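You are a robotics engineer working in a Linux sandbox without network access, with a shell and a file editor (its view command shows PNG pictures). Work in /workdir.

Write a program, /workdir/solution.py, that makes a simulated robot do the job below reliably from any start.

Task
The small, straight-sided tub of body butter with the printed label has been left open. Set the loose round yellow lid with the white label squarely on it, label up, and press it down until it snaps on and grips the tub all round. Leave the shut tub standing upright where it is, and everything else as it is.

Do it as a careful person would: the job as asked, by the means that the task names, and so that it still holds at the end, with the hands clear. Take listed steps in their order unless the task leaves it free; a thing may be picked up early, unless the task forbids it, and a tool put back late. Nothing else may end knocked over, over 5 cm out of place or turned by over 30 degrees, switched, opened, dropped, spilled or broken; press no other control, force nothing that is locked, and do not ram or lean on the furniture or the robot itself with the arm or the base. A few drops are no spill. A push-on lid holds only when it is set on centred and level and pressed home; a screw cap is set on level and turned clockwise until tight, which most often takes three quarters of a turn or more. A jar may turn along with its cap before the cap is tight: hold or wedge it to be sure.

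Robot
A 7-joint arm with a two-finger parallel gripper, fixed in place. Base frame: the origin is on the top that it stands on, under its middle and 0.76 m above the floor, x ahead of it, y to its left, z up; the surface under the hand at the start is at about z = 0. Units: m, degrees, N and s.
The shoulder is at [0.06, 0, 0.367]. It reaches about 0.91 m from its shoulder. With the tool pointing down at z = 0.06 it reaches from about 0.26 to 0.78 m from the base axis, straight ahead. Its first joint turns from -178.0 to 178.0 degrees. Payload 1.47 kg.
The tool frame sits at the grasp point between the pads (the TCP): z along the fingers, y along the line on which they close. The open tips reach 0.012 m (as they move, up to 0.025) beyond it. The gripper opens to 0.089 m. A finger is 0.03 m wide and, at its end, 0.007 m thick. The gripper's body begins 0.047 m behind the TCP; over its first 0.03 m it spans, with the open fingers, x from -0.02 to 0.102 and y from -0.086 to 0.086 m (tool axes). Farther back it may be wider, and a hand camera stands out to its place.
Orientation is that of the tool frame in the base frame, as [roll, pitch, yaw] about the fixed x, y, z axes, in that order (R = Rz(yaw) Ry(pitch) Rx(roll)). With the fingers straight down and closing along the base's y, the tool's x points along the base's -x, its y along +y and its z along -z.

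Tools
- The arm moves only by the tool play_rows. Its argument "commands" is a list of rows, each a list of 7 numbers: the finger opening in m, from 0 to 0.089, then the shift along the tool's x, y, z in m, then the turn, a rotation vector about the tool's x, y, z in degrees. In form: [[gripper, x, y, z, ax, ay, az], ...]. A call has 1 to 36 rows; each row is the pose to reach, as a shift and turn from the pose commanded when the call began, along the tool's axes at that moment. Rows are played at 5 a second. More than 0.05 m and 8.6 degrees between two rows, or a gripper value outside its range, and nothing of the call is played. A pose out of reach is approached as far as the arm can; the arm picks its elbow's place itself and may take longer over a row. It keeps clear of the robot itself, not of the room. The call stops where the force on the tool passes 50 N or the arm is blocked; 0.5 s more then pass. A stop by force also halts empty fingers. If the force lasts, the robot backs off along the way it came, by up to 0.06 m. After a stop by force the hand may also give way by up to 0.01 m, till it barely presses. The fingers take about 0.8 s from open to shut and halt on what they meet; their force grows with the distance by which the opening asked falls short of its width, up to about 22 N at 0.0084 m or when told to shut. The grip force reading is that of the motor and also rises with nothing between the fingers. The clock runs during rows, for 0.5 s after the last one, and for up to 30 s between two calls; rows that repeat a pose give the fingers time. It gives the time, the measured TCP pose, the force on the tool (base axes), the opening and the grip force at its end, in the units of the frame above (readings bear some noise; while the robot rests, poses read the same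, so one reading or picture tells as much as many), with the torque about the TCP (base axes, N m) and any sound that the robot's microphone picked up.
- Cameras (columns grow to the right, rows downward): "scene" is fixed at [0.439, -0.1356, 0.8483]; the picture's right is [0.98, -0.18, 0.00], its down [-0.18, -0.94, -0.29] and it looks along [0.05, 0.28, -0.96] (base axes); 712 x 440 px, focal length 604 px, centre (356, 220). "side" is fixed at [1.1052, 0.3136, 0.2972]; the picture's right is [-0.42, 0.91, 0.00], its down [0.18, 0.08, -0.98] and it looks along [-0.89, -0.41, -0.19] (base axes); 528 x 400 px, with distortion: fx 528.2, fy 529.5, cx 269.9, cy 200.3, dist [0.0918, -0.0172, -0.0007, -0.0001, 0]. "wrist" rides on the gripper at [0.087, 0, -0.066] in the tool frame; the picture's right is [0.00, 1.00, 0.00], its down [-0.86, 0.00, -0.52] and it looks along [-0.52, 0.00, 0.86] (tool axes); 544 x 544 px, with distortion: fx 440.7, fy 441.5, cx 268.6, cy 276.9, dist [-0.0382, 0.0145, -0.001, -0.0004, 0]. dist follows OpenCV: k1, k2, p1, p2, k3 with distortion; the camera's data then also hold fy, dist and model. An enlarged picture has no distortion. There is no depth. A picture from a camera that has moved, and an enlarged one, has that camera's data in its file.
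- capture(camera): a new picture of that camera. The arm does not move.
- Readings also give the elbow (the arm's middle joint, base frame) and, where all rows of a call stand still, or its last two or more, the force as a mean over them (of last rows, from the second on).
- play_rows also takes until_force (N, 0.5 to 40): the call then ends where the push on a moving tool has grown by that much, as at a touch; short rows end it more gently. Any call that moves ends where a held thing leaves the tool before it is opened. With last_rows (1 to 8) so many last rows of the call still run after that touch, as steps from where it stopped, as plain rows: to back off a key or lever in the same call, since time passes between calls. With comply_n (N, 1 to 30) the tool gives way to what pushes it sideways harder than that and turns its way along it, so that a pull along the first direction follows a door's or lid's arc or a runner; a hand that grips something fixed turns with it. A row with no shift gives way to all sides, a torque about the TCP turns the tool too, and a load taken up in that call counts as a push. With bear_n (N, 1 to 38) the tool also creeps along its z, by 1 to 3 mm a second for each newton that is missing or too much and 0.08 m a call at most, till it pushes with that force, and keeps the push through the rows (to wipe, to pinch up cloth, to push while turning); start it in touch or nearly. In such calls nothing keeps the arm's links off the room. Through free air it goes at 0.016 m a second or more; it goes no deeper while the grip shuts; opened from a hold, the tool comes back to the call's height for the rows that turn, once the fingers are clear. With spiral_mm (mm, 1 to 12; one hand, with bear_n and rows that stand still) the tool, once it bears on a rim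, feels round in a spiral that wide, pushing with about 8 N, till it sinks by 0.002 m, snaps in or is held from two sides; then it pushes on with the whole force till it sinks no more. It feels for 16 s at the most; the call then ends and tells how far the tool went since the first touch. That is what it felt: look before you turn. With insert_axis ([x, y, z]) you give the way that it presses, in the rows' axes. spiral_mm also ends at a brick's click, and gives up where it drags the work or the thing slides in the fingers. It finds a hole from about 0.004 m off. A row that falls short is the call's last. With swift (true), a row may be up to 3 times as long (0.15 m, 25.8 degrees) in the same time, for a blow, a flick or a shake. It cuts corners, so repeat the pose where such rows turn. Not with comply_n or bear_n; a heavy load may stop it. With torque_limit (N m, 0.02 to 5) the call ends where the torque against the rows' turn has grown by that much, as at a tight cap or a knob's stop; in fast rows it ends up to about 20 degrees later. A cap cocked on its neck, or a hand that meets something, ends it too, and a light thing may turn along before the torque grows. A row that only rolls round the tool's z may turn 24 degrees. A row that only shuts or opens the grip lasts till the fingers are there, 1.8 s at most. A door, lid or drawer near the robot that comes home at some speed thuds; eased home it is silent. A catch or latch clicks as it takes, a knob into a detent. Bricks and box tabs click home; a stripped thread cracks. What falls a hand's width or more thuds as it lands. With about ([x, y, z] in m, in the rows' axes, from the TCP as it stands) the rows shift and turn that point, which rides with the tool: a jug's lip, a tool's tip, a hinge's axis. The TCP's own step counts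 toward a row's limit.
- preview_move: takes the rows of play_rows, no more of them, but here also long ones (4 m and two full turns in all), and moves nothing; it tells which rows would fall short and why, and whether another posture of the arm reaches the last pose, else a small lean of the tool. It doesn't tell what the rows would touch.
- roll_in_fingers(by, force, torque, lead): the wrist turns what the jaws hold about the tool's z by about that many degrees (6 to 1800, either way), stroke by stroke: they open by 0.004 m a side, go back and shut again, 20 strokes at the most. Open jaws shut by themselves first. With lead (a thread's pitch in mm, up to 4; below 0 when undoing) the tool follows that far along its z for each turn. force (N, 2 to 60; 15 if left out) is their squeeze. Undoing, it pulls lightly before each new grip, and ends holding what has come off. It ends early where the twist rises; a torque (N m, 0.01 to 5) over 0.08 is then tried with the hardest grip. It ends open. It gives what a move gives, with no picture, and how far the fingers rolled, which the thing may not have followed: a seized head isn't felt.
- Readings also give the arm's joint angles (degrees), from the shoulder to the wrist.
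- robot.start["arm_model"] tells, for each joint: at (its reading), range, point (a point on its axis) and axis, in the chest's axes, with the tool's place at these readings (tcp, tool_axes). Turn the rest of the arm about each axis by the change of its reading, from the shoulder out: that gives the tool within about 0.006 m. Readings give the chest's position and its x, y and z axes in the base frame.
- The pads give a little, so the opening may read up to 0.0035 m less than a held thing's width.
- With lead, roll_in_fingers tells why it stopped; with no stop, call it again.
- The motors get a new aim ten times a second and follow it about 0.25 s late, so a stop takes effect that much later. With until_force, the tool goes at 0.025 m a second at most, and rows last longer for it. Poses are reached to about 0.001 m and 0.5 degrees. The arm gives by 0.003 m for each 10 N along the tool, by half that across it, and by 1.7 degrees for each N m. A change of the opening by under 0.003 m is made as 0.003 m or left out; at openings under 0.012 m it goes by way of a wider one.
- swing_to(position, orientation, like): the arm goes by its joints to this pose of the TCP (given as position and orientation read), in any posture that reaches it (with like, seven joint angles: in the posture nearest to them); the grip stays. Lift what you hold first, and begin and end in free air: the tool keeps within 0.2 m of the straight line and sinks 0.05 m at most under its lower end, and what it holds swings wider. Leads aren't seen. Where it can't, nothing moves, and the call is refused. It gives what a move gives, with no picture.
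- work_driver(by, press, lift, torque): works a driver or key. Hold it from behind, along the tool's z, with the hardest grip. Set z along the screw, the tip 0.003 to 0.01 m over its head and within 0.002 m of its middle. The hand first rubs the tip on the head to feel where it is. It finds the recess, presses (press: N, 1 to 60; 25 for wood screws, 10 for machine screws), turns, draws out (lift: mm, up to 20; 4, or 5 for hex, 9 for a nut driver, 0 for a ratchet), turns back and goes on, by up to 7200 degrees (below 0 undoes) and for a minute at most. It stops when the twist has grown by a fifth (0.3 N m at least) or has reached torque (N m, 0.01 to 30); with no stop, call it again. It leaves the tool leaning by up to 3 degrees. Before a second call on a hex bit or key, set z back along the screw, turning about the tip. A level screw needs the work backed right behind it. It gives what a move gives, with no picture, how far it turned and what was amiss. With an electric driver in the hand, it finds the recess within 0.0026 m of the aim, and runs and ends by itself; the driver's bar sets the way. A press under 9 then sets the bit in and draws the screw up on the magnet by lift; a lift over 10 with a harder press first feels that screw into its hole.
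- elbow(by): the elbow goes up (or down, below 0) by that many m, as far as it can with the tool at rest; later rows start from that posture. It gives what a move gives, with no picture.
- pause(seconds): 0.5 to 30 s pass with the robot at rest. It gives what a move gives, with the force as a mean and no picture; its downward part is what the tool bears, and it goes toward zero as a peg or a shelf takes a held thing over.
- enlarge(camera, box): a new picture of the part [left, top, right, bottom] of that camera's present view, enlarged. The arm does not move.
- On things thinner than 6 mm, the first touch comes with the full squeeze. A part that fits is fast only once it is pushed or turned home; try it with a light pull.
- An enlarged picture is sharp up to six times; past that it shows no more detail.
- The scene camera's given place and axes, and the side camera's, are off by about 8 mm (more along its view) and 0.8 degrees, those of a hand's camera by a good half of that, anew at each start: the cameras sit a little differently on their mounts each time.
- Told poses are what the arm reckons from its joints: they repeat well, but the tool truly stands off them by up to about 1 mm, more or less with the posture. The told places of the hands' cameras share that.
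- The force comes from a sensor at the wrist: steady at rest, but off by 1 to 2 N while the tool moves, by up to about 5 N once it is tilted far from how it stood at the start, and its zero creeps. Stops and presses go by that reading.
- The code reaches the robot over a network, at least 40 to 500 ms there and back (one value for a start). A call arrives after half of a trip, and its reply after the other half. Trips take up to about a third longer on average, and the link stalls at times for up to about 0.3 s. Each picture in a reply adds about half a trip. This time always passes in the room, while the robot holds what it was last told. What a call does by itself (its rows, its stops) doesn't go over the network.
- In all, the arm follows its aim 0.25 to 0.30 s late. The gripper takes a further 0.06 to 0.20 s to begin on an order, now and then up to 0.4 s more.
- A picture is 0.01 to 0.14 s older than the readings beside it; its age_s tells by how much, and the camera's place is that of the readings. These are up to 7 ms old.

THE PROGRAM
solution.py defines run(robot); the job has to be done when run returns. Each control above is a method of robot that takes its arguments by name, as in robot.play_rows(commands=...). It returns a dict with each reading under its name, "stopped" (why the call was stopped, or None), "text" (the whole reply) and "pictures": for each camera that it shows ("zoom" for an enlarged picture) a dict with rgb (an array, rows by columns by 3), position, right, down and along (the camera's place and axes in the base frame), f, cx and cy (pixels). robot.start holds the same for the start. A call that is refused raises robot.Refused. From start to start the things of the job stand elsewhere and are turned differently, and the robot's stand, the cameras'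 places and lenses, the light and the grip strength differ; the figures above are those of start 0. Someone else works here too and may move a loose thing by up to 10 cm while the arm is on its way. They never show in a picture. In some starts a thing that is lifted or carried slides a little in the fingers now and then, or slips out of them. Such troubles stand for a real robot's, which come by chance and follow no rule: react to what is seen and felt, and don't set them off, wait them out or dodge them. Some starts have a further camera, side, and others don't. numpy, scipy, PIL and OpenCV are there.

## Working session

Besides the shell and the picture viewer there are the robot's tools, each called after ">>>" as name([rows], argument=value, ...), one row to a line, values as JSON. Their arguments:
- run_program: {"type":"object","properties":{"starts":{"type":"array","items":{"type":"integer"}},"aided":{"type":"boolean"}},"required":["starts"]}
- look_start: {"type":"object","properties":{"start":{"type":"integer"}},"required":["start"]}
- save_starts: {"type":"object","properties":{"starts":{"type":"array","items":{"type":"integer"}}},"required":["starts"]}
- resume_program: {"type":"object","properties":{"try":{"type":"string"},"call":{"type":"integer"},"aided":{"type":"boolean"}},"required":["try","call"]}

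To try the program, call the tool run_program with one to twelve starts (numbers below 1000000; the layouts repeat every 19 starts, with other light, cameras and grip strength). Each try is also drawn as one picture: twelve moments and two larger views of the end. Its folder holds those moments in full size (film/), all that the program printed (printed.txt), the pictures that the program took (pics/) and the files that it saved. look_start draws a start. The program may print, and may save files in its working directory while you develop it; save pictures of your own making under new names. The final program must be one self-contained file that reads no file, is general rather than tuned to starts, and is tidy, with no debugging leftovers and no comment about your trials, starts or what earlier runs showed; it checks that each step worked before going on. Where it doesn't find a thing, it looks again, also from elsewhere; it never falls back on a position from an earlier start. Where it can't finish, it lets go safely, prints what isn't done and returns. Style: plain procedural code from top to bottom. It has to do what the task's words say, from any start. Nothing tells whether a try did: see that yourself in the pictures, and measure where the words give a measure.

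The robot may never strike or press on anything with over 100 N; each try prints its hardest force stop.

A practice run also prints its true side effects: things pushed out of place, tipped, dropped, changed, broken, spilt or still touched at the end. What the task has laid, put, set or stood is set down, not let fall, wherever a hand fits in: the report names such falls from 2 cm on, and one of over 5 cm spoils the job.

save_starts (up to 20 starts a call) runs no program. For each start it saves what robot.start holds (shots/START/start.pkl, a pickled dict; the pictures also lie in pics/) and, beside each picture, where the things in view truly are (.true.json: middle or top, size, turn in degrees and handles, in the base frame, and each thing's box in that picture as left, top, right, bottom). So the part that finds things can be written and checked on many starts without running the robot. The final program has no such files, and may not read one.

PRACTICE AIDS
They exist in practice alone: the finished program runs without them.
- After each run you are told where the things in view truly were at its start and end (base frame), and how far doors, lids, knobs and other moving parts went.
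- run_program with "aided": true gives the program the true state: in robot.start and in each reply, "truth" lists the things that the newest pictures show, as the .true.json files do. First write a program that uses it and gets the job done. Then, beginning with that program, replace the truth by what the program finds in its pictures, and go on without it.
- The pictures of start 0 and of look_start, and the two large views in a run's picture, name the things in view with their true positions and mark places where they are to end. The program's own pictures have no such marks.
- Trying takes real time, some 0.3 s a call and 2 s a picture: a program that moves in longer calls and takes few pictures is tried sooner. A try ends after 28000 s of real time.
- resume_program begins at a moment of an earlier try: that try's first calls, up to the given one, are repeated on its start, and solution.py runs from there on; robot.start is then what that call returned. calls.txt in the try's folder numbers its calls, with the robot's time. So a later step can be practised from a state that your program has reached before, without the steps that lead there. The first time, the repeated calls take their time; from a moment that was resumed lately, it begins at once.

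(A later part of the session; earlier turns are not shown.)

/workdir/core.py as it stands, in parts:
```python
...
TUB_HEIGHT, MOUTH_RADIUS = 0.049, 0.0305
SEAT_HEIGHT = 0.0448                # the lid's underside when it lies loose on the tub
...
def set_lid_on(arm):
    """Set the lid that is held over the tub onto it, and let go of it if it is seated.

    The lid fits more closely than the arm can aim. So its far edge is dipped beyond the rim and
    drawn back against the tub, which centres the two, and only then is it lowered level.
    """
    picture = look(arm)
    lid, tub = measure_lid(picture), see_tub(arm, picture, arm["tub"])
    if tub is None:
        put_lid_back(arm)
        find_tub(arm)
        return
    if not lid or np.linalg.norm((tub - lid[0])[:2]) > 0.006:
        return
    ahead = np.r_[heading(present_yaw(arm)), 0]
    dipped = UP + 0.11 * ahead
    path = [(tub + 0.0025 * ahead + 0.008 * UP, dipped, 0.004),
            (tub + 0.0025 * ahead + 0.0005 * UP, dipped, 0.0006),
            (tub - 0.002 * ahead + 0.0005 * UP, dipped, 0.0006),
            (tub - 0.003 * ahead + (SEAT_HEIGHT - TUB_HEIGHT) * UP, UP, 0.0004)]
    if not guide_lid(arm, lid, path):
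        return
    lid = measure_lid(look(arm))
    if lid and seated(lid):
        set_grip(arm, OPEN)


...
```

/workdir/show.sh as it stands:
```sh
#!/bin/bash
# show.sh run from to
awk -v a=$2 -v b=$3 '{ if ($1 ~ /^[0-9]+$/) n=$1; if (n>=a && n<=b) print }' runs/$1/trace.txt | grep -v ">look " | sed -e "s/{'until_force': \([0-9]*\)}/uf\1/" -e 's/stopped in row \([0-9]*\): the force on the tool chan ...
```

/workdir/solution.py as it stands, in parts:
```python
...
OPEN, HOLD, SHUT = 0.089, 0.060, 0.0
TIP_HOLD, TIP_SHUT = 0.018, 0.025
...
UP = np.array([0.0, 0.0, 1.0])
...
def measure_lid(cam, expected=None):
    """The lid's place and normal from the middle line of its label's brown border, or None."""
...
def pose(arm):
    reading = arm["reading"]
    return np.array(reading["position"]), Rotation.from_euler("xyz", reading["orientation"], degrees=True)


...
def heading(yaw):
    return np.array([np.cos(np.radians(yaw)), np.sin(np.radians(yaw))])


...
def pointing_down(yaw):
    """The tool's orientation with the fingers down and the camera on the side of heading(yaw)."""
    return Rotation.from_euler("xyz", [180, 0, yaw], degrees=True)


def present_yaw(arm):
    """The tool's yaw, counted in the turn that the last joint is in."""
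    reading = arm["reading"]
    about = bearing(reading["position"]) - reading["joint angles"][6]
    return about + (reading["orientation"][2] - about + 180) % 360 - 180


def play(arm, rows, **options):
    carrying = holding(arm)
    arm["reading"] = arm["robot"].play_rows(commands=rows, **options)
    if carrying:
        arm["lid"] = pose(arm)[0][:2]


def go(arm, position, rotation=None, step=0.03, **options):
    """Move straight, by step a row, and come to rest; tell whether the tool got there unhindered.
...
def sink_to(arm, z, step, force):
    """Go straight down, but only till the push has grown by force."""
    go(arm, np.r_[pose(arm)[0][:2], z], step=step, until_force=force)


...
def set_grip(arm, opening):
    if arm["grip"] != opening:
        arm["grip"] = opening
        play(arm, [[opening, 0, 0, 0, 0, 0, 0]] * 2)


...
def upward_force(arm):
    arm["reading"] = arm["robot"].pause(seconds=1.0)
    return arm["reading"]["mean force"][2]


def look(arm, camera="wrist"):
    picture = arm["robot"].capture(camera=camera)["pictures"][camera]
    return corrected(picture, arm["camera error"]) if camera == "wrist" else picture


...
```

```bash
cd /workdir && cp solution.py final_v7.py && cat core_v7.py > exp13.py && cat >> exp13.py <<'E'


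# ---- experiment: press round the rim of a lid that stayed high
def run(robot):
    arm={"robot":robot,"reading":robot.start,"grip":OPEN,"camera error":np.zeros(6),"lid":None,"tub":None,"bad yaws":[]}
    c=np.array([0.496,0.261]); yaw=present_yaw(arm); top=0.0448+0.01+0.025
    set_grip(arm,SHUT)
    def st(tag):
        r=arm['reading']; print(tag,np.round(np.array(r['position'])*1000,1),r['force'],r.get('heard',''),(r['stopped'] or '')[:20])
    def probe(tag):
        go(arm,np.r_[c,top+0.004],pointing_down(yaw),step=0.01)
        pic=look(arm); l=measure_lid(pic,(np.r_[c,0.044],UP))
        go(arm,np.r_[c,top-0.006],step=0.0004,until_force=3); st('probe '+tag)
        if l: print('    seen z %.2f'%(l[0][2]*1000),np.round(np.degrees(l[1][:2]),2))
        go(arm,np.r_[c,top+0.008],step=0.004)
    go(arm,np.r_[c,top+0.02],pointing_down(yaw),step=0.02)
    probe('first')
    for a in range(0,360,60):
        p=c+0.022*heading(a)
        go(arm,np.r_[p,top+0.008],step=0.01)
        sink_to(arm,top-0.02,0.001,28); st('rim %d'%a)
        go(arm,np.r_[p,top+0.008],step=0.006)
    probe('after rim')
    go(arm,np.r_[c,top+0.002],step=0.003)
    rows=[[0,0,0,0,0,0,0]]*10+[[0,0.001*np.cos(k),0.001*np.sin(k),0,0,0,8*np.sin(k/2)] for k in range(26)]
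    play(arm,rows,bear_n=36); st('wiggle')
    go(arm,np.r_[c,top+0.008],step=0.004)
    probe('after wiggle')
E
cp exp13.py solution.py
```

```text
(no output)
```

>>> resume_program(try="051_start7005", call=62)

```text
start 7005: the program ran to its end; ended at 239 s after 35 calls; force stops 0; side effects: none; picture: runs/052_start7005/film.png
truly, at the start (base frame, m): body butter middle [0.496, 0.262, 0.025], turned -177.0 degrees; yellow highlighter cap middle [0.357, 0.301, 0.007], turned 172.0 degrees; white earphone case lid middle [0.375, 0.4, 0.021], turned to -0.0 degrees (shut 0.0, open 115.0); highlighter middle [0.35, 0.256, 0.008], turned 172.0 degrees; pink highlighter cap middle [0.327, 0.296, 0.007], turned 177.0 degrees; highlighter middle [0.324, 0.25, 0.008], turned 177.0 degrees; white earphone case middle [0.375, 0.4, 0.007], turned 25.0 degrees; glue bottle cap middle [0.293, 0.538, 0.164], turned 20.0 degrees; green highlighter cap middle [0.297, 0.29, 0.007], turned -178.0 degrees; highlighter middle [0.298, 0.244, 0.008], turned -178.0 degrees; glue bottle middle [0.293, 0.538, 0.125], turned 20.0 degrees; yellow duck figure middle [0.367, 0.488, 0.028], turned 30.0 degrees; lilac pill case lid middle [0.372, 0.548, 0.062], turned to -0.0 degrees (shut 0.0, open 115.0); cream pot lid middle [0.293, 0.538, 0.075], turned 0.0 degrees; lilac pill case middle [0.372, 0.548, 0.049], turned 6.0 degrees; pink keepsake box lid middle [0.377, 0.548, 0.038], turned to -0.0 degrees (shut 0.0, open 115.0)
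truly, at the end (base frame, m): body butter middle [0.51, 0.271, 0.025], turned -174.0 degrees; lid middle [0.51, 0.271, 0.049], turned 31.0 degrees; yellow highlighter cap middle [0.357, 0.301, 0.007], turned 172.0 degrees; highlighter middle [0.35, 0.256, 0.008], turned 172.0 degrees; pink highlighter cap middle [0.327, 0.296, 0.007], turned 177.0 degrees; highlighter middle [0.324, 0.25, 0.008], turned 177.0 degrees; white earphone case lid middle [0.375, 0.4, 0.021], turned to -0.0 degrees (shut 0.0, open 115.0); white earphone case middle [0.375, 0.4, 0.007], turned 25.0 degrees; highlighter middle [0.298, 0.244, 0.008], turned -178.0 degrees; green highlighter cap middle [0.297, 0.29, 0.007], turned -178.0 degrees; yellow duck figure middle [0.367, 0.488, 0.028], turned 30.0 degrees; panda figure middle [0.463, 0.539, 0.039], turned 0.0 degrees; lilac pill case lid middle [0.372, 0.548, 0.062], turned to -0.0 degrees (shut 0.0, open 115.0); pink keepsake box lid middle [0.377, 0.548, 0.038], turned to -0.0 degrees (shut 0.0, open 115.0); lilac pill case middle [0.372, 0.548, 0.049], turned 6.0 degrees; pink keepsake box middle [0.377, 0.548, 0.014], turned 0.0 degrees
truly, parts that move: white earphone case lid turns from 0 (shut) to 115 (open) degrees: -0 at the start, -0 to -0 on the way, -0 at the end; lilac pill case lid turns from 0 (shut) to 115 (open) degrees: -0 at the start, -0 to -0 on the way, -0 at the end; pink keepsake box lid turns from 0 (shut) to 115 (open) degrees: -0 at the start, -0 to -0 on the way, -0 at the end
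probe first [496.1 260.6  78.5] [0.1, -0.1, 0.8]  stopped in row 18: t
rim 0 [521.5 262.8  78.4] [-0.7, -0.1, 2.0]  stopped in row 27: t
rim 60 [510.4 281.5  78.6] [-0.6, -0.4, 2.1]  stopped in row 27: t
rim 120 [488.2 282.1  78.5] [-0.8, -0.9, 3.1]  stopped in row 25: t
rim 180 [477.7 263.4  78.4] [-1.0, -0.7, 3.2]  stopped in row 25: t
rim 240 [488.7 243.1  78.6] [-1.1, -0.8, 2.9]  stopped in row 25: t
rim 300 [509.2 243.   78.7] [0.0, 0.1, 2.4]  stopped in row 26: t
probe after rim [495.9 260.7  78.6] [0.1, 0.0, 0.6]  stopped in row 18: t
wiggle [507.3 268.   78. ] [-2.5, -1.8, 36.9]  
probe after wiggle [491.4 258.5  78.5] [-0.8, -0.7, 2.1]  stopped in row 4: th
```

```bash
cd /workdir && cat core_v7.py > exp14.py && cat >> exp14.py <<'E'


# ---- experiment: very slow ramp
def run(robot):
    arm={"robot":robot,"reading":robot.start,"grip":SHUT,"camera error":np.zeros(6),"lid":None,"tub":None,"bad yaws":[]}
    here,turned=pose(arm)
    sink_to(arm,here[2]-0.027,0.0008,3)
    def st():
        r=arm['reading']; print('%.1f %.1f %s'%(r['position'][2]*1000,r['force'][2],r.get('heard','')),end=' | ')
    st()
    d=turned.inv().apply([0,0,-1])
    for k in range(16):
        f=arm['reading']['force'][2]
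        step=0.0001 if f<7 else 0.000015
        n=10 if f<7 else 36
        play(arm,[[0,*(d*step*i).tolist(),0,0,0] for i in range(1,n+1)]); st()
        if arm['reading'].get('heard') or arm['reading']['force'][2]>25: break
    go(arm,here+0.02*UP,step=0.008)
E
cp exp14.py solution.py; grep -c . runs/051_start700{0,2,8}/calls.txt; sed -n 42,47p runs/051_start7008/calls.txt;  sed -n 42,47p runs/051_start7002/calls.txt
```

```text
runs/051_start7000/calls.txt:62
runs/051_start7002/calls.txt:62
runs/051_start7008/calls.txt:62
42 72.4 s play_rows
43 74.8 s play_rows
44 74.9 s capture
45 80.5 s play_rows
46 82.1 s play_rows
47 84.0 s play_rows
42 72.4 s play_rows
43 74.9 s play_rows
44 75.0 s capture
45 79.2 s play_rows
46 80.9 s play_rows
47 82.7 s play_rows
```

>>> resume_program(try="051_start7005", call=44)

```text
start 7005: the program ran to its end; ended at 214 s after 18 calls; force stops 0; side effects: none; picture: runs/053_start7005/film.png
truly, at the start (base frame, m): body butter middle [0.496, 0.262, 0.025], turned -177.0 degrees; yellow highlighter cap middle [0.357, 0.301, 0.007], turned 172.0 degrees; white earphone case lid middle [0.375, 0.4, 0.021], turned to -0.0 degrees (shut 0.0, open 115.0); highlighter middle [0.35, 0.256, 0.008], turned 172.0 degrees; pink highlighter cap middle [0.327, 0.296, 0.007], turned 177.0 degrees; highlighter middle [0.324, 0.25, 0.008], turned 177.0 degrees; white earphone case middle [0.375, 0.4, 0.007], turned 25.0 degrees; glue bottle cap middle [0.293, 0.538, 0.164], turned 20.0 degrees; green highlighter cap middle [0.297, 0.29, 0.007], turned -178.0 degrees; highlighter middle [0.298, 0.244, 0.008], turned -178.0 degrees; glue bottle middle [0.293, 0.538, 0.125], turned 20.0 degrees; yellow duck figure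 middle [0.367, 0.488, 0.028], turned 30.0 degrees; lilac pill case lid middle [0.372, 0.548, 0.062], turned to -0.0 degrees (shut 0.0, open 115.0); cream pot lid middle [0.293, 0.538, 0.075], turned 0.0 degrees; lilac pill case middle [0.372, 0.548, 0.049], turned 6.0 degrees; pink keepsake box lid middle [0.377, 0.548, 0.038], turned to -0.0 degrees (shut 0.0, open 115.0)
truly, at the end (base frame, m): body butter middle [0.494, 0.261, 0.025], turned -177.0 degrees; lid middle [0.494, 0.261, 0.049], turned 29.0 degrees; yellow highlighter cap middle [0.357, 0.301, 0.007], turned 172.0 degrees; highlighter middle [0.35, 0.256, 0.008], turned 172.0 degrees; highlighter middle [0.324, 0.25, 0.008], turned 177.0 degrees; pink highlighter cap middle [0.327, 0.296, 0.007], turned 177.0 degrees; white earphone case lid middle [0.375, 0.4, 0.021], turned to -0.0 degrees (shut 0.0, open 115.0); white earphone case middle [0.375, 0.4, 0.007], turned 25.0 degrees; highlighter middle [0.298, 0.244, 0.008], turned -178.0 degrees; green highlighter cap middle [0.297, 0.29, 0.007], turned -178.0 degrees; yellow duck figure middle [0.367, 0.488, 0.028], turned 30.0 degrees; panda figure middle [0.463, 0.539, 0.039], turned 0.0 degrees; lilac pill case lid middle [0.372, 0.548, 0.062], turned to -0.0 degrees (shut 0.0, open 115.0); pink keepsake box lid middle [0.377, 0.548, 0.038], turned to -0.0 degrees (shut 0.0, open 115.0); lilac pill case middle [0.372, 0.548, 0.049], turned 6.0 degrees; pink keepsake box middle [0.377, 0.548, 0.014], turned 0.0 degrees
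truly, parts that move: white earphone case lid turns from 0 (shut) to 115 (open) degrees: -0 at the start, -0 to -0 on the way, -0 at the end; lilac pill case lid turns from 0 (shut) to 115 (open) degrees: -0 at the start, -0 to -0 on the way, -0 at the end; pink keepsake box lid turns from 0 (shut) to 115 (open) degrees: -0 at the start, -0 to -0 on the way, -0 at the end
78.5 1.3  | 78.4 2.8  | 78.4 5.1  | 78.3 6.4  | 78.3 8.4  | 78.3 8.1  | 78.2 10.3  | 78.2 10.1  | 78.5 11.4  | 78.5 11.1  | 78.5 12.8  | 78.5 12.4  | 78.4 15.1  | 78.5 14.6  | 78.2 16.2  | 78.2 16.2  | 78.2 18.2  |
```

>>> resume_program(try="051_start7008", call=44)

```text
start 7008: the program ran to its end; ended at 152 s after 14 calls; force stops 0; side effects: none; picture: runs/054_start7008/film.png
truly, at the start (base frame, m): body butter middle [0.674, 0.148, 0.025], turned -58.0 degrees; lid middle [0.6, -0.03, 0.005], turned 0.0 degrees
truly, at the end (base frame, m): body butter middle [0.672, 0.148, 0.025], turned -58.0 degrees; lid middle [0.672, 0.148, 0.048], turned 16.0 degrees; crusted cream lip oil cap middle [0.815, 0.259, 0.008], turned 171.0 degrees; crusted white lip tint cap middle [0.834, 0.261, 0.006], turned 172.0 degrees; crusted cream lip oil middle [0.819, 0.283, 0.008], turned 171.0 degrees; long red black-cap lip gloss cap middle [0.858, 0.265, 0.008], turned 173.0 degrees; short pink black-cap lip gloss cap middle [0.872, 0.248, 0.008], turned 173.0 degrees; crusted white lip tint middle [0.838, 0.287, 0.006], turned 172.0 degrees; pink-cap lip gloss cap middle [0.89, 0.234, 0.007], turned 176.0 degrees; long red black-cap lip gloss middle [0.861, 0.29, 0.008], turned 173.0 degrees; short pink black-cap lip gloss middle [0.875, 0.272, 0.008], turned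 173.0 degrees; frosted-cap lip tint cap middle [0.908, 0.253, 0.009], turned 176.0 degrees; pink-cap lip gloss middle [0.892, 0.262, 0.007], turned 176.0 degrees; frosted-cap lip tint middle [0.91, 0.277, 0.009], turned 176.0 degrees; highlighter middle [0.35, 0.206, 0.008], turned 172.0 degrees; yellow highlighter cap middle [0.357, 0.251, 0.007], turned 172.0 degrees
78.1 0.7  | 78.0 2.4  | 77.9 4.5  | 77.8 6.2  | 77.7 7.3  | 77.7 7.1  | 77.7 8.6  | 77.7 8.3  | 77.7 10.3  | 77.7 10.0  | 77.6 11.1  | 77.7 10.8  | 76.6 11.1 snap |
```

>>> resume_program(try="051_start7002", call=44)

```text
start 7002: the program ran to its end; ended at 121 s after 10 calls; force stops 0; side effects: none; picture: runs/055_start7002/film.png
truly, at the start (base frame, m): body butter middle [0.451, 0.083, 0.025], turned 113.0 degrees; highlighter middle [0.3, 0.256, 0.008], turned 172.0 degrees; highlighter middle [0.274, 0.25, 0.008], turned 177.0 degrees; yellow highlighter cap middle [0.307, 0.301, 0.007], turned 172.0 degrees; pink highlighter cap middle [0.277, 0.296, 0.007], turned 177.0 degrees; highlighter middle [0.248, 0.244, 0.008], turned -178.0 degrees; green highlighter cap middle [0.247, 0.29, 0.007], turned -178.0 degrees; white earphone case lid middle [0.325, 0.4, 0.021], turned to -0.0 degrees (shut 0.0, open 115.0); white earphone case middle [0.325, 0.4, 0.007], turned 25.0 degrees; glue bottle cap middle [0.243, 0.538, 0.164], turned 20.0 degrees; sponge middle [0.13, 0.17, 0.013]; glue bottle middle [0.243, 0.538, 0.125], turned 20.0 degrees; yellow duck figure middle [0.317, 0.488, 0.028], turned 30.0 degrees; cream pot lid middle [0.243, 0.538, 0.075], turned 0.0 degrees; small white dish middle [0.13, 0.418, 0.015], turned 0.0 degrees; lilac pill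 case lid middle [0.322, 0.548, 0.062], turned to -0.0 degrees (shut 0.0, open 115.0)
truly, at the end (base frame, m): body butter middle [0.449, 0.082, 0.025], turned 113.0 degrees; lid middle [0.449, 0.082, 0.048], turned 5.0 degrees; highlighter middle [0.3, 0.256, 0.008], turned 172.0 degrees; highlighter middle [0.274, 0.25, 0.008], turned 177.0 degrees; highlighter middle [0.248, 0.244, 0.008], turned -178.0 degrees; yellow highlighter cap middle [0.307, 0.301, 0.007], turned 172.0 degrees; pink highlighter cap middle [0.277, 0.296, 0.007], turned 177.0 degrees; green highlighter cap middle [0.247, 0.29, 0.007], turned -178.0 degrees; sponge middle [0.13, 0.17, 0.013]; white earphone case lid middle [0.325, 0.4, 0.021], turned to -0.0 degrees (shut 0.0, open 115.0); white earphone case middle [0.325, 0.4, 0.007], turned 25.0 degrees; yellow duck figure middle [0.317, 0.488, 0.028], turned 30.0 degrees
truly, parts that move: white earphone case lid turns from 0 (shut) to 115 (open) degrees: -0 at the start, -0 to -0 on the way, -0 at the end; lilac pill case lid turns from 0 (shut) to 115 (open) degrees: -0 at the start, -0 to -0 on the way, -0 at the end
78.3 0.0  | 78.2 2.0  | 78.2 4.9  | 78.1 6.9  | 77.9 9.8  | 77.9 9.3  | 77.7 11.6  | 77.8 11.2  | 76.9 12.2 snap |
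```

```bash
cd /workdir && tail -4 runs/053_start7005/calls.txt; cat core_v7.py > exp15.py && cat >> exp15.py <<'E'


# ---- experiment: very slow ramp, continued
def run(robot):
    arm={"robot":robot,"reading":robot.start,"grip":SHUT,"camera error":np.zeros(6),"lid":None,"tub":None,"bad yaws":[]}
    here,turned=pose(arm)
    def st():
        r=arm['reading']; print('%.1f %.1f %s'%(r['position'][2]*1000,r['force'][2],r.get('heard','')),end=' | ')
    st()
    d=turned.inv().apply([0,0,-1])
    for k in range(16):
        play(arm,[[0,*(d*0.00003*i).tolist(),0,0,0] for i in range(1,21)]); st()
        if arm['reading'].get('heard') or arm['reading']['force'][2]>35: break
    go(arm,here+0.02*UP,step=0.008)
E
cp exp15.py solution.py
```

```text
59 195.2 s play_rows
60 203.5 s play_rows
61 211.7 s play_rows
62 213.9 s play_rows
```

>>> resume_program(try="053_start7005", call=61)

```text
start 7005: the program ran to its end; ended at 295 s after 17 calls; force stops 0; side effects: none; picture: runs/056_start7005/film.png
truly, at the start (base frame, m): body butter middle [0.496, 0.262, 0.025], turned -177.0 degrees; yellow highlighter cap middle [0.357, 0.301, 0.007], turned 172.0 degrees; white earphone case lid middle [0.375, 0.4, 0.021], turned to -0.0 degrees (shut 0.0, open 115.0); highlighter middle [0.35, 0.256, 0.008], turned 172.0 degrees; pink highlighter cap middle [0.327, 0.296, 0.007], turned 177.0 degrees; highlighter middle [0.324, 0.25, 0.008], turned 177.0 degrees; white earphone case middle [0.375, 0.4, 0.007], turned 25.0 degrees; glue bottle cap middle [0.293, 0.538, 0.164], turned 20.0 degrees; green highlighter cap middle [0.297, 0.29, 0.007], turned -178.0 degrees; highlighter middle [0.298, 0.244, 0.008], turned -178.0 degrees; glue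 bottle middle [0.293, 0.538, 0.125], turned 20.0 degrees; yellow duck figure middle [0.367, 0.488, 0.028], turned 30.0 degrees; lilac pill case lid middle [0.372, 0.548, 0.062], turned to -0.0 degrees (shut 0.0, open 115.0); cream pot lid middle [0.293, 0.538, 0.075], turned 0.0 degrees; lilac pill case middle [0.372, 0.548, 0.049], turned 6.0 degrees; pink keepsake box lid middle [0.377, 0.548, 0.038], turned to -0.0 degrees (shut 0.0, open 115.0)
truly, at the end (base frame, m): body butter middle [0.49, 0.258, 0.025], turned -177.0 degrees; lid middle [0.49, 0.258, 0.049], turned 29.0 degrees; yellow highlighter cap middle [0.357, 0.301, 0.007], turned 172.0 degrees; highlighter middle [0.35, 0.256, 0.008], turned 172.0 degrees; highlighter middle [0.324, 0.25, 0.008], turned 177.0 degrees; pink highlighter cap middle [0.327, 0.296, 0.007], turned 177.0 degrees; white earphone case lid middle [0.375, 0.4, 0.021], turned to -0.0 degrees (shut 0.0, open 115.0); white earphone case middle [0.375, 0.4, 0.007], turned 25.0 degrees; highlighter middle [0.298, 0.244, 0.008], turned -178.0 degrees; green highlighter cap middle [0.297, 0.29, 0.007], turned -178.0 degrees; yellow duck figure middle [0.367, 0.488, 0.028], turned 30.0 degrees; panda figure middle [0.463, 0.539, 0.039], turned 0.0 degrees; lilac pill case lid middle [0.372, 0.548, 0.062], turned to -0.0 degrees (shut 0.0, open 115.0); pink keepsake box lid middle [0.377, 0.548, 0.038], turned to -0.0 degrees (shut 0.0, open 115.0); lilac pill case middle [0.372, 0.548, 0.049], turned 6.0 degrees; pink keepsake box middle [0.377, 0.548, 0.014], turned 0.0 degrees
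truly, parts that move: white earphone case lid turns from 0 (shut) to 115 (open) degrees: -0 at the start, -0 to -0 on the way, -0 at the end; lilac pill case lid turns from 0 (shut) to 115 (open) degrees: -0 at the start, -0 to -0 on the way, -0 at the end; pink keepsake box lid turns from 0 (shut) to 115 (open) degrees: -0 at the start, -0 to -0 on the way, -0 at the end
78.2 18.2  | 78.2 18.1  | 78.2 19.4  | 78.2 19.2  | 78.1 21.5  | 78.2 21.1  | 78.1 23.5  | 78.1 24.7  | 78.1 24.3  | 78.0 26.7  | 78.0 27.9  | 78.0 27.4  | 78.0 27.1  | 78.0 28.7  | 78.0 30.6  | 78.0 30.5  | 78.1 32.6  |
```

```bash
cd /workdir && cat runs/051_start7005/calls.txt | sed -n 26,46p; cat core_v7.py > exp16.py && cat >> exp16.py <<'E'


# ---- experiment: what was heard, and does it hold
def run(robot):
    arm={"robot":robot,"reading":robot.start,"grip":SHUT,"camera error":np.zeros(6),"lid":None,"tub":None,"bad yaws":[]}
    r=robot.start; print('start',r['time'],r['position'],r['force'],r.get('heard'),r.get('stopped'))
    here,turned=pose(arm)
    go(arm,np.r_[here[:2],0.10],step=0.008); print(arm['reading'].get('heard'))
    set_grip(arm,OPEN)
    go(arm,np.r_[here[:2],0.0448+0.001+TIP_HOLD],step=0.004,until_force=4)
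    u=upward_force(arm); set_grip(arm,HOLD); print(arm['reading']['opening'],arm['reading'].get('heard'))
    p=pose(arm)[0]
    for dz in (0.004,0.02):
        go(arm,p+dz*UP,step=0.002); print(dz,'bears %.2f'%(u-upward_force(arm)),arm['reading'].get('heard'))
    look(arm); look(arm,'scene')
E
cp exp16.py solution.py
```

```text
26 55.1 s play_rows
27 55.6 s capture
28 58.6 s play_rows
29 63.4 s play_rows
30 66.1 s play_rows
31 66.7 s capture
32 70.1 s play_rows
33 74.2 s play_rows
34 77.3 s play_rows
35 81.5 s play_rows
36 82.0 s capture
37 84.2 s play_rows
38 86.2 s play_rows
39 88.3 s play_rows
40 88.8 s capture
41 91.3 s play_rows
42 94.0 s play_rows
43 96.8 s play_rows
44 97.4 s capture
45 102.8 s play_rows
46 105.0 s play_rows
```

>>> resume_program(try="051_start7005", call=44)

```text
start 7005: the program ran to its end; ended at 121 s after 11 calls; force stops 0; side effects: body butter was pushed out of place; body butter/cap is still touched; picture: runs/057_start7005/film.png
truly, at the start (base frame, m): body butter middle [0.496, 0.262, 0.025], turned -177.0 degrees; yellow highlighter cap middle [0.357, 0.301, 0.007], turned 172.0 degrees; white earphone case lid middle [0.375, 0.4, 0.021], turned to -0.0 degrees (shut 0.0, open 115.0); highlighter middle [0.35, 0.256, 0.008], turned 172.0 degrees; pink highlighter cap middle [0.327, 0.296, 0.007], turned 177.0 degrees; highlighter middle [0.324, 0.25, 0.008], turned 177.0 degrees; white earphone case middle [0.375, 0.4, 0.007], turned 25.0 degrees; glue bottle cap middle [0.293, 0.538, 0.164], turned 20.0 degrees; green highlighter cap middle [0.297, 0.29, 0.007], turned -178.0 degrees; highlighter middle [0.298, 0.244, 0.008], turned -178.0 degrees; glue bottle middle [0.293, 0.538,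 0.125], turned 20.0 degrees; yellow duck figure middle [0.367, 0.488, 0.028], turned 30.0 degrees; lilac pill case lid middle [0.372, 0.548, 0.062], turned to -0.0 degrees (shut 0.0, open 115.0); cream pot lid middle [0.293, 0.538, 0.075], turned 0.0 degrees; lilac pill case middle [0.372, 0.548, 0.049], turned 6.0 degrees; pink keepsake box lid middle [0.377, 0.548, 0.038], turned to -0.0 degrees (shut 0.0, open 115.0)
truly, at the end (base frame, m): body butter middle [0.494, 0.259, 0.045], turned -177.0 degrees; lid middle [0.494, 0.259, 0.07], turned 29.0 degrees; yellow highlighter cap middle [0.357, 0.301, 0.007], turned 172.0 degrees; highlighter middle [0.35, 0.256, 0.008], turned 172.0 degrees; highlighter middle [0.324, 0.25, 0.008], turned 177.0 degrees; pink highlighter cap middle [0.327, 0.296, 0.007], turned 177.0 degrees; white earphone case lid middle [0.375, 0.4, 0.021], turned to -0.0 degrees (shut 0.0, open 115.0); white earphone case middle [0.375, 0.4, 0.007], turned 25.0 degrees; highlighter middle [0.298, 0.244, 0.008], turned -178.0 degrees; green highlighter cap middle [0.297, 0.29, 0.007], turned -178.0 degrees; yellow duck figure middle [0.367, 0.488, 0.028], turned 30.0 degrees; panda figure middle [0.463, 0.539, 0.039], turned 0.0 degrees; lilac pill case lid middle [0.372, 0.548, 0.062], turned to -0.0 degrees (shut 0.0, open 115.0); pink keepsake box lid middle [0.377, 0.548, 0.038], turned to -0.0 degrees (shut 0.0, open 115.0); lilac pill case middle [0.372, 0.548, 0.049], turned 6.0 degrees; pink keepsake box middle [0.377, 0.548, 0.014], turned 0.0 degrees
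truly, parts that move: white earphone case lid turns from 0 (shut) to 115 (open) degrees: -0 at the start, -0 to -0 on the way, -0 at the end; lilac pill case lid turns from 0 (shut) to 115 (open) degrees: -0 at the start, -0 to -0 on the way, -0 at the end; pink keepsake box lid turns from 0 (shut) to 115 (open) degrees: -0 at the start, -0 to -0 on the way, -0 at the end
start 97.4 [0.4939, 0.2599, 0.0828] [0.2, 0.1, 0.2] None None
None
0.0719 None
0.004 bears 1.82 None
0.02 bears 1.78 None
```

>>> resume_program(try="051_start7005", call=45)

```text
start 7005: the program ran to its end; ended at 126 s after 11 calls; force stops 0; side effects: body butter was pushed out of place; body butter/cap is still touched; picture: runs/058_start7005/film.png
truly, at the start (base frame, m): body butter middle [0.496, 0.262, 0.025], turned -177.0 degrees; yellow highlighter cap middle [0.357, 0.301, 0.007], turned 172.0 degrees; white earphone case lid middle [0.375, 0.4, 0.021], turned to -0.0 degrees (shut 0.0, open 115.0); highlighter middle [0.35, 0.256, 0.008], turned 172.0 degrees; pink highlighter cap middle [0.327, 0.296, 0.007], turned 177.0 degrees; highlighter middle [0.324, 0.25, 0.008], turned 177.0 degrees; white earphone case middle [0.375, 0.4, 0.007], turned 25.0 degrees; glue bottle cap middle [0.293, 0.538, 0.164], turned 20.0 degrees; green highlighter cap middle [0.297, 0.29, 0.007], turned -178.0 degrees; highlighter middle [0.298, 0.244, 0.008], turned -178.0 degrees; glue bottle middle [0.293, 0.538, 0.125], turned 20.0 degrees; yellow duck figure middle [0.367, 0.488, 0.028], turned 30.0 degrees; lilac pill case lid middle [0.372, 0.548, 0.062], turned to -0.0 degrees (shut 0.0, open 115.0); cream pot lid middle [0.293, 0.538, 0.075], turned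 0.0 degrees; lilac pill case middle [0.372, 0.548, 0.049], turned 6.0 degrees; pink keepsake box lid middle [0.377, 0.548, 0.038], turned to -0.0 degrees (shut 0.0, open 115.0)
truly, at the end (base frame, m): body butter middle [0.496, 0.261, 0.045], turned -177.0 degrees; lid middle [0.496, 0.261, 0.07], turned 29.0 degrees; yellow highlighter cap middle [0.357, 0.301, 0.007], turned 172.0 degrees; highlighter middle [0.35, 0.256, 0.008], turned 172.0 degrees; pink highlighter cap middle [0.327, 0.296, 0.007], turned 177.0 degrees; highlighter middle [0.324, 0.25, 0.008], turned 177.0 degrees; white earphone case lid middle [0.375, 0.4, 0.021], turned to -0.0 degrees (shut 0.0, open 115.0); white earphone case middle [0.375, 0.4, 0.007], turned 25.0 degrees; highlighter middle [0.298, 0.244, 0.008], turned -178.0 degrees; green highlighter cap middle [0.297, 0.29, 0.007], turned -178.0 degrees; yellow duck figure middle [0.367, 0.488, 0.028], turned 30.0 degrees; panda figure middle [0.463, 0.539, 0.039], turned 0.0 degrees; lilac pill case lid middle [0.372, 0.548, 0.062], turned to -0.0 degrees (shut 0.0, open 115.0); pink keepsake box lid middle [0.377, 0.548, 0.038], turned to -0.0 degrees (shut 0.0, open 115.0); lilac pill case middle [0.372, 0.548, 0.049], turned 6.0 degrees; pink keepsake box middle [0.377, 0.548, 0.014], turned 0.0 degrees
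truly, parts that move: white earphone case lid turns from 0 (shut) to 115 (open) degrees: -0 at the start, -0 to -0 on the way, -0 at the end; lilac pill case lid turns from 0 (shut) to 115 (open) degrees: -0 at the start, -0 to -0 on the way, -0 at the end; pink keepsake box lid turns from 0 (shut) to 115 (open) degrees: -0 at the start, -0 to -0 on the way, -0 at the end
start 102.8 [0.4954, 0.2608, 0.0785] [-0.3, -0.2, 2.3] None stopped in row 21: the force on the tool changed by as much as was asked; the commanded pose now lies on the row's line, as far along as the tool got
None
0.0719 None
0.004 bears 1.81 None
0.02 bears 2.02 None
```

```bash
cd /workdir && cat core_v7.py devtail.py > solution.py
```

```text
(no output)
```

>>> run_program(starts=[7005])

```text
start 7005: the program ran to its end; ended at 135 s after 62 calls; force stops 0; side effects: none; picture: runs/059_start7005/film.png
truly, at the start (base frame, m): body butter middle [0.496, 0.262, 0.025], turned -177.0 degrees; yellow highlighter cap middle [0.357, 0.301, 0.007], turned 172.0 degrees; white earphone case lid middle [0.375, 0.4, 0.021], turned to -0.0 degrees (shut 0.0, open 115.0); highlighter middle [0.35, 0.256, 0.008], turned 172.0 degrees; pink highlighter cap middle [0.327, 0.296, 0.007], turned 177.0 degrees; highlighter middle [0.324, 0.25, 0.008], turned 177.0 degrees; white earphone case middle [0.375, 0.4, 0.007], turned 25.0 degrees; glue bottle cap middle [0.293, 0.538, 0.164], turned 20.0 degrees; green highlighter cap middle [0.297, 0.29, 0.007], turned -178.0 degrees; highlighter middle [0.298, 0.244, 0.008], turned -178.0 degrees; glue bottle middle [0.293, 0.538, 0.125], turned 20.0 degrees; yellow duck figure middle [0.367, 0.488, 0.028], turned 30.0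 degrees; lilac pill case lid middle [0.372, 0.548, 0.062], turned to -0.0 degrees (shut 0.0, open 115.0); cream pot lid middle [0.293, 0.538, 0.075], turned 0.0 degrees; lilac pill case middle [0.372, 0.548, 0.049], turned 6.0 degrees; pink keepsake box lid middle [0.377, 0.548, 0.038], turned to -0.0 degrees (shut 0.0, open 115.0)
truly, at the end (base frame, m): body butter middle [0.495, 0.263, 0.025], turned -177.0 degrees; lid middle [0.495, 0.263, 0.048], turned 29.0 degrees; yellow highlighter cap middle [0.357, 0.301, 0.007], turned 172.0 degrees; highlighter middle [0.35, 0.256, 0.008], turned 172.0 degrees; white earphone case lid middle [0.375, 0.4, 0.021], turned to -0.0 degrees (shut 0.0, open 115.0); pink highlighter cap middle [0.327, 0.296, 0.007], turned 177.0 degrees; highlighter middle [0.324, 0.25, 0.008], turned 177.0 degrees; white earphone case middle [0.375, 0.4, 0.007], turned 25.0 degrees; highlighter middle [0.298, 0.244, 0.008], turned -178.0 degrees; green highlighter cap middle [0.297, 0.29, 0.007], turned -178.0 degrees; yellow duck figure middle [0.367, 0.488, 0.028], turned 30.0 degrees; panda figure middle [0.463, 0.539, 0.039], turned 0.0 degrees; lilac pill case lid middle [0.372, 0.548, 0.062], turned to -0.0 degrees (shut 0.0, open 115.0); lilac pill case middle [0.372, 0.548, 0.049], turned 6.0 degrees; pink keepsake box lid middle [0.377, 0.548, 0.038], turned to -0.0 degrees (shut 0.0, open 115.0); glue bottle cap middle [0.293, 0.538, 0.164], turned 20.0 degrees
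truly, parts that move: white earphone case lid turns from 0 (shut) to 115 (open) degrees: -0 at the start, -0 to -0 on the way, -0 at the end; lilac pill case lid turns from 0 (shut) to 115 (open) degrees: -0 at the start, -0 to -0 on the way, -0 at the end; pink keepsake box lid turns from 0 (shut) to 115 (open) degrees: -0 at the start, -0 to -0 on the way, -0 at the end
At a light pull the lid bears 1.8 N.
Done: the lid is snapped onto the tub.
```

```bash
cd /workdir && ./show.sh 059_start7005 24 62 220
```

```text
 24 pick_lid>set_grip  50.3 [0.6004,0.0201,0.0194] [-179.6,0.1,2.0] [0.1,0.1,0.7] 0.0719    
 25 pick_lid>rise_to>go  53.0 [0.6004,0.02,0.1046] [-179.6,0.2,2.0] [-0.1,-0.3,0.0] 0.0719    
 26 carry_lid>t>go_round>go  55.8 [0.5275,0.1883,0.1043] [180.0,0.1,31.1] [0.4,0.0,0.3] 0.0719    
       = lid [527.41 187.89  85.23] tilt [-0.23  0.39]
 28 carry_lid>guide_lid>go uf3 59.3 [0.5272,0.1882,0.0752] [180.0,0.1,31.0] [-0.1,-0.1,0.1] 0.0719    
 29 carry_lid>guide_lid>go uf3 63.9 [0.497,0.2612,0.0752] [-179.5,0.0,31.0] [0.0,0.0,-0.1] 0.0719    
 30 carry_lid>guide_lid>go uf3 66.6 [0.4972,0.2623,0.1035] [-179.5,0.0,31.5] [-0.1,0.0,0.1] 0.0719    
       = lid [496.76 262.41  84.48] tilt [-0.02 -0.03]
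       = spot_tub []
       = tub [496.83 262.19  49.  ]
 32 set_lid_on>guide_lid>go uf3 70.5 [0.5012,0.2648,0.0753] [-179.2,6.3,31.6] [0.0,0.2,0.1] 0.0719    
 33 set_lid_on>guide_lid>go uf3 74.4 [0.501,0.2642,0.0695] [-179.7,6.5,31.5] [0.2,0.0,0.1] 0.0719    
 34 set_lid_on>guide_lid>go uf3 77.5 [0.4975,0.262,0.0682] [-179.7,6.4,31.5] [0.5,0.6,0.1] 0.0719    
 35 set_lid_on>guide_lid>go uf3 81.4 [0.4951,0.2608,0.0642] [-179.2,0.4,31.3] [-0.2,0.0,1.1] 0.0719  stopped in row 14: the force on the tool changed by as much as was ask  
       = lid [494.64 261.08  45.07] tilt [ 0.42 -0.19]
 37 set_lid_on>set_grip  84.1 [0.4954,0.2608,0.0641] [-179.2,0.3,31.3] [0.1,0.0,0.4] 0.0888    
 38 travel>go_round>rise_to>go  86.2 [0.4949,0.261,0.1045] [-179.2,0.3,31.3] [-0.1,0.0,0.3] 0.0888    
 39 find_lid>t>go_round>go  88.2 [0.495,0.2612,0.1707] [179.8,0.0,30.9] [0.0,0.2,0.2] 0.0888    
       = lid [494.69 260.7   44.91] tilt [0.03 0.04]
 41 press_lid>set_grip  91.3 [0.495,0.2611,0.1705] [179.8,0.1,30.9] [0.2,0.0,0.0] 0.0    
 42 press_lid>go  93.9 [0.495,0.2602,0.0947] [179.8,0.1,30.9] [0.0,-0.1,0.3] 0.0    
 43 press_lid>go uf3 96.5 [0.4944,0.2615,0.0829] [179.8,0.1,30.9] [0.0,0.0,0.3] 0.0    
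       = lid [494.7  260.83  45.05] tilt [0.05 0.07]
 45 press_lid>sink_to>go uf20 102.7 [0.4962,0.2626,0.0774] [179.9,-0.3,30.9] [1.0,0.2,1.6] 0.0 snap stopped in row 22: the force on the tool changed by as much as was ask  
 46 press_lid>go  104.8 [0.4934,0.2595,0.0993] [179.9,-0.2,30.9] [0.0,-0.1,0.4] 0.0    
 47 press_lid>set_grip  107.1 [0.4935,0.2595,0.0991] [179.9,-0.2,30.9] [0.1,0.1,0.4] 0.0888    
       = lid [495.92 262.05  43.63] tilt [0.07 0.07]
 49 straddle_lid>t>go_round>go  109.5 [0.4954,0.2627,0.0935] [-180.0,0.3,30.9] [0.0,-0.2,0.3] 0.0888    
       = lid [496.14 262.22  43.66] tilt [0.05 0.08]
 51 lid_holds>straddle_lid>go uf4 112.6 [0.4961,0.2611,0.0779] [-179.8,0.0,30.9] [0.2,0.2,0.4] 0.0888    
 52 lid_holds>straddle_lid>go uf4 116.2 [0.4966,0.2625,0.0623] [-179.8,0.0,30.9] [-0.3,0.0,0.2] 0.0888    
       = lid [495.97 262.14  43.5 ] tilt [0.07 0.09]
 54 lid_holds>upward_force {'seconds': 1.0} 119.2 [0.4966,0.2625,0.0624] [-179.8,0.0,30.9] [-0.4,0.0,0.3] 0.0888    
 55 lid_holds>set_grip  121.0 [0.4966,0.2626,0.0625] [-179.8,0.0,30.9] [-0.1,0.1,1.1] 0.0719    
 56 lid_holds>go  123.1 [0.4968,0.2625,0.0662] [-179.8,0.0,30.9] [0.1,0.3,-1.7] 0.0719    
 57 lid_holds>upward_force {'seconds': 1.0} 125.1 [0.4968,0.2625,0.0662] [-179.8,0.0,30.9] [0.0,0.5,-1.6] 0.0719    
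 58 lid_holds>sink_to>go uf4 128.1 [0.4961,0.2632,0.0627] [-179.8,0.0,30.9] [0.0,0.2,-0.1] 0.0719    
 59 lid_holds>set_grip  129.9 [0.4961,0.2632,0.0627] [-179.8,0.0,30.9] [0.3,0.0,0.2] 0.0888    
 60 travel>go_round>rise_to>go  132.0 [0.4958,0.2624,0.1043] [-179.8,0.0,30.9] [0.1,0.2,0.3] 0.0888    
 61 find_lid>t>go_round>go  134.0 [0.4963,0.264,0.1706] [179.7,0.0,30.9] [0.1,-0.1,0.3] 0.0888    
       = lid [495.63 263.    43.53] tilt [0.1  0.03]
```

```bash
cd /workdir && ls runs/051_start7005 runs/051_start7005/pics | tr '\n' ' '; cat core_v7.py > exp17.py && cat >> exp17.py <<'E'


# ---- experiment: what was heard, and does it hold
def run(robot):
    arm={"robot":robot,"reading":robot.start,"grip":HOLD,"camera error":np.zeros(6),"lid":None,"tub":None,"bad yaws":[]}
    r=robot.start; print('start',r['time'],r['position'],r['orientation'],r['force'],r['opening'],r.get('heard'),r.get('stopped'))
    if r['opening']>0.08:
        set_grip(arm,HOLD+0.0001); arm['grip']=HOLD
    u=upward_force(arm); print(u,arm['reading'].get('heard'))
    p=pose(arm)[0]
    for dz in (0.004,0.01):
        go(arm,p+dz*UP,step=0.002); print(dz,'force %.2f'%(upward_force(arm)),arm['reading'].get('heard'))
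E
cp exp17.py solution.py
```

```text
runs/051_start7005: calls.txt film film.png pics printed.txt solution.py  runs/051_start7005/pics: 000_scene.json 000_scene.png 000_side.json 000_side.png 000_wrist.json 000_wrist.png 005_wrist.json 005_wrist.png 008_wrist.json 008_wrist.png 010_wrist.json 010_wrist.png 013_wrist.json 013_wrist.png 016_wrist.json 016_wrist.png 020_wrist.json 020_wrist.png 022_wrist.json 022_wrist.png 023_wrist.json 023_wrist.png 026_wrist.json 026_wrist.png 030_wrist.json 030_wrist.png 036_wrist.json 036_wrist.png 041_wrist.json 041_wrist.png 048_wrist.json 048_wrist.png 053_wrist.json 053_wrist.png 059_wrist.json 059_wrist.png 064_wrist.json 064_wrist.png 067_wrist.json 067_wrist.png 071_wrist.json 071_wrist.png 082_wrist.json 082_wrist.png 
```

>>> resume_program(try="051_start7005", call=35)

```text
start 7005: the program ran to its end; ended at 92 s after 5 calls; force stops 0; side effects: body butter/cap is still touched; picture: runs/060_start7005/film.png
truly, at the start (base frame, m): body butter middle [0.496, 0.262, 0.025], turned -177.0 degrees; yellow highlighter cap middle [0.357, 0.301, 0.007], turned 172.0 degrees; white earphone case lid middle [0.375, 0.4, 0.021], turned to -0.0 degrees (shut 0.0, open 115.0); highlighter middle [0.35, 0.256, 0.008], turned 172.0 degrees; pink highlighter cap middle [0.327, 0.296, 0.007], turned 177.0 degrees; highlighter middle [0.324, 0.25, 0.008], turned 177.0 degrees; white earphone case middle [0.375, 0.4, 0.007], turned 25.0 degrees; glue bottle cap middle [0.293, 0.538, 0.164], turned 20.0 degrees; green highlighter cap middle [0.297, 0.29, 0.007], turned -178.0 degrees; highlighter middle [0.298, 0.244, 0.008], turned -178.0 degrees; glue bottle middle [0.293, 0.538, 0.125], turned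 20.0 degrees; yellow duck figure middle [0.367, 0.488, 0.028], turned 30.0 degrees; lilac pill case lid middle [0.372, 0.548, 0.062], turned to -0.0 degrees (shut 0.0, open 115.0); cream pot lid middle [0.293, 0.538, 0.075], turned 0.0 degrees; lilac pill case middle [0.372, 0.548, 0.049], turned 6.0 degrees; pink keepsake box lid middle [0.377, 0.548, 0.038], turned to -0.0 degrees (shut 0.0, open 115.0)
truly, at the end (base frame, m): body butter middle [0.494, 0.26, 0.025], turned -177.0 degrees; lid middle [0.493, 0.26, 0.061], turned 29.0 degrees; yellow highlighter cap middle [0.357, 0.301, 0.007], turned 172.0 degrees; highlighter middle [0.35, 0.256, 0.008], turned 172.0 degrees; pink highlighter cap middle [0.327, 0.296, 0.007], turned 177.0 degrees; highlighter middle [0.324, 0.25, 0.008], turned 177.0 degrees; white earphone case lid middle [0.375, 0.4, 0.021], turned to -0.0 degrees (shut 0.0, open 115.0); white earphone case middle [0.375, 0.4, 0.007], turned 25.0 degrees; highlighter middle [0.298, 0.244, 0.008], turned -178.0 degrees; green highlighter cap middle [0.297, 0.29, 0.007], turned -178.0 degrees; yellow duck figure middle [0.367, 0.488, 0.028], turned 30.0 degrees; panda figure middle [0.463, 0.539, 0.039], turned 0.0 degrees; lilac pill case lid middle [0.372, 0.548, 0.062], turned to -0.0 degrees (shut 0.0, open 115.0); pink keepsake box lid middle [0.377, 0.548, 0.038], turned to -0.0 degrees (shut 0.0, open 115.0); lilac pill case middle [0.372, 0.548, 0.049], turned 6.0 degrees; pink keepsake box middle [0.377, 0.548, 0.014], turned 0.0 degrees
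truly, parts that move: white earphone case lid turns from 0 (shut) to 115 (open) degrees: -0 at the start, -0 to -0 on the way, -0 at the end; lilac pill case lid turns from 0 (shut) to 115 (open) degrees: -0 at the start, -0 to -0 on the way, -0 at the end; pink keepsake box lid turns from 0 (shut) to 115 (open) degrees: -0 at the start, -0 to -0 on the way, -0 at the end
start 81.5 [0.4937, 0.2601, 0.065] [-179.9, 0.2, 31.1] [0.1, 0.2, 0.2] 0.0719 None None
0.18 None
0.004 force 0.06 None
0.01 force 0.13 None
```

>>> resume_program(try="051_start7005", call=37)

```text
start 7005: the program ran to its end; ended at 97 s after 6 calls; force stops 0; side effects: body butter/cap is still touched; picture: runs/061_start7005/film.png
truly, at the start (base frame, m): body butter middle [0.496, 0.262, 0.025], turned -177.0 degrees; yellow highlighter cap middle [0.357, 0.301, 0.007], turned 172.0 degrees; white earphone case lid middle [0.375, 0.4, 0.021], turned to -0.0 degrees (shut 0.0, open 115.0); highlighter middle [0.35, 0.256, 0.008], turned 172.0 degrees; pink highlighter cap middle [0.327, 0.296, 0.007], turned 177.0 degrees; highlighter middle [0.324, 0.25, 0.008], turned 177.0 degrees; white earphone case middle [0.375, 0.4, 0.007], turned 25.0 degrees; glue bottle cap middle [0.293, 0.538, 0.164], turned 20.0 degrees; green highlighter cap middle [0.297, 0.29, 0.007], turned -178.0 degrees; highlighter middle [0.298, 0.244, 0.008], turned -178.0 degrees; glue bottle middle [0.293, 0.538, 0.125], turned 20.0 degrees; yellow duck figure middle [0.367, 0.488, 0.028], turned 30.0 degrees; lilac pill case lid middle [0.372, 0.548, 0.062], turned to -0.0 degrees (shut 0.0, open 115.0); cream pot lid middle [0.293, 0.538, 0.075], turned 0.0 degrees; lilac pill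 case middle [0.372, 0.548, 0.049], turned 6.0 degrees; pink keepsake box lid middle [0.377, 0.548, 0.038], turned to -0.0 degrees (shut 0.0, open 115.0)
truly, at the end (base frame, m): body butter middle [0.493, 0.26, 0.035], turned -177.0 degrees; lid middle [0.493, 0.26, 0.06], turned 29.0 degrees; yellow highlighter cap middle [0.357, 0.301, 0.007], turned 172.0 degrees; highlighter middle [0.35, 0.256, 0.008], turned 172.0 degrees; pink highlighter cap middle [0.327, 0.296, 0.007], turned 177.0 degrees; highlighter middle [0.324, 0.25, 0.008], turned 177.0 degrees; white earphone case lid middle [0.375, 0.4, 0.021], turned to -0.0 degrees (shut 0.0, open 115.0); white earphone case middle [0.375, 0.4, 0.007], turned 25.0 degrees; highlighter middle [0.298, 0.244, 0.008], turned -178.0 degrees; green highlighter cap middle [0.297, 0.29, 0.007], turned -178.0 degrees; yellow duck figure middle [0.367, 0.488, 0.028], turned 30.0 degrees; panda figure middle [0.463, 0.539, 0.039], turned 0.0 degrees; lilac pill case lid middle [0.372, 0.548, 0.062], turned to -0.0 degrees (shut 0.0, open 115.0); pink keepsake box lid middle [0.377, 0.548, 0.038], turned to -0.0 degrees (shut 0.0, open 115.0); lilac pill case middle [0.372, 0.548, 0.049], turned 6.0 degrees; pink keepsake box middle [0.377, 0.548, 0.014], turned 0.0 degrees
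truly, parts that move: white earphone case lid turns from 0 (shut) to 115 (open) degrees: -0 at the start, -0 to -0 on the way, -0 at the end; lilac pill case lid turns from 0 (shut) to 115 (open) degrees: -0 at the start, -0 to -0 on the way, -0 at the end; pink keepsake box lid turns from 0 (shut) to 115 (open) degrees: -0 at the start, -0 to -0 on the way, -0 at the end
start 84.2 [0.4938, 0.2601, 0.0647] [-179.9, 0.2, 31.1] [-0.1, 0.1, 0.2] 0.0888 snap None
1.04 None
0.004 force -1.36 None
0.01 force -1.35 None
```

```bash
cd /workdir && python - <<'E'
s=open('core_v7.py').read()
old='''    dipped = UP + 0.11 * ahead
    path = [(tub + 0.0025 * ahead + 0.008 * UP, dipped, 0.004),
            (tub + 0.0025 * ahead + 0.0005 * UP, dipped, 0.0006),
            (tub - 0.002 * ahead + 0.0005 * UP, dipped, 0.0006),
            (tub - 0.003 * ahead + (SEAT_HEIGHT - TUB_HEIGHT) * UP, UP, 0.0004)]
'''
new='''    dipped = UP + 0.11 * ahead
    seat = np.r_[tub[:2], SEAT_HEIGHT] - 0.003 * ahead
    path = [(tub + 0.0025 * ahead + 0.008 * UP, dipped, 0.004),
            (tub + 0.0025 * ahead + 0.0005 * UP, dipped, 0.0006),
            (tub - 0.002 * ahead + 0.0005 * UP, dipped, 0.0006),
            (seat, UP, 0.0004),
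            (seat - 0.003 * UP, UP, 0.0004)]
'''
assert old in s
s=s.replace(old,new)
old='''    drawn back against the tub, which centres the two, and only then is it lowered level.
'''
new='''    drawn back against the tub, which centres the two, and only then is it levelled and lowered
    till it is felt to rest.
'''
assert old in s
s=s.replace(old,new)
open('core.py','w').write(s)
E
cp core.py core_v8.py; cat core.py devtail.py > solution.py
```

```text
(no output)
```

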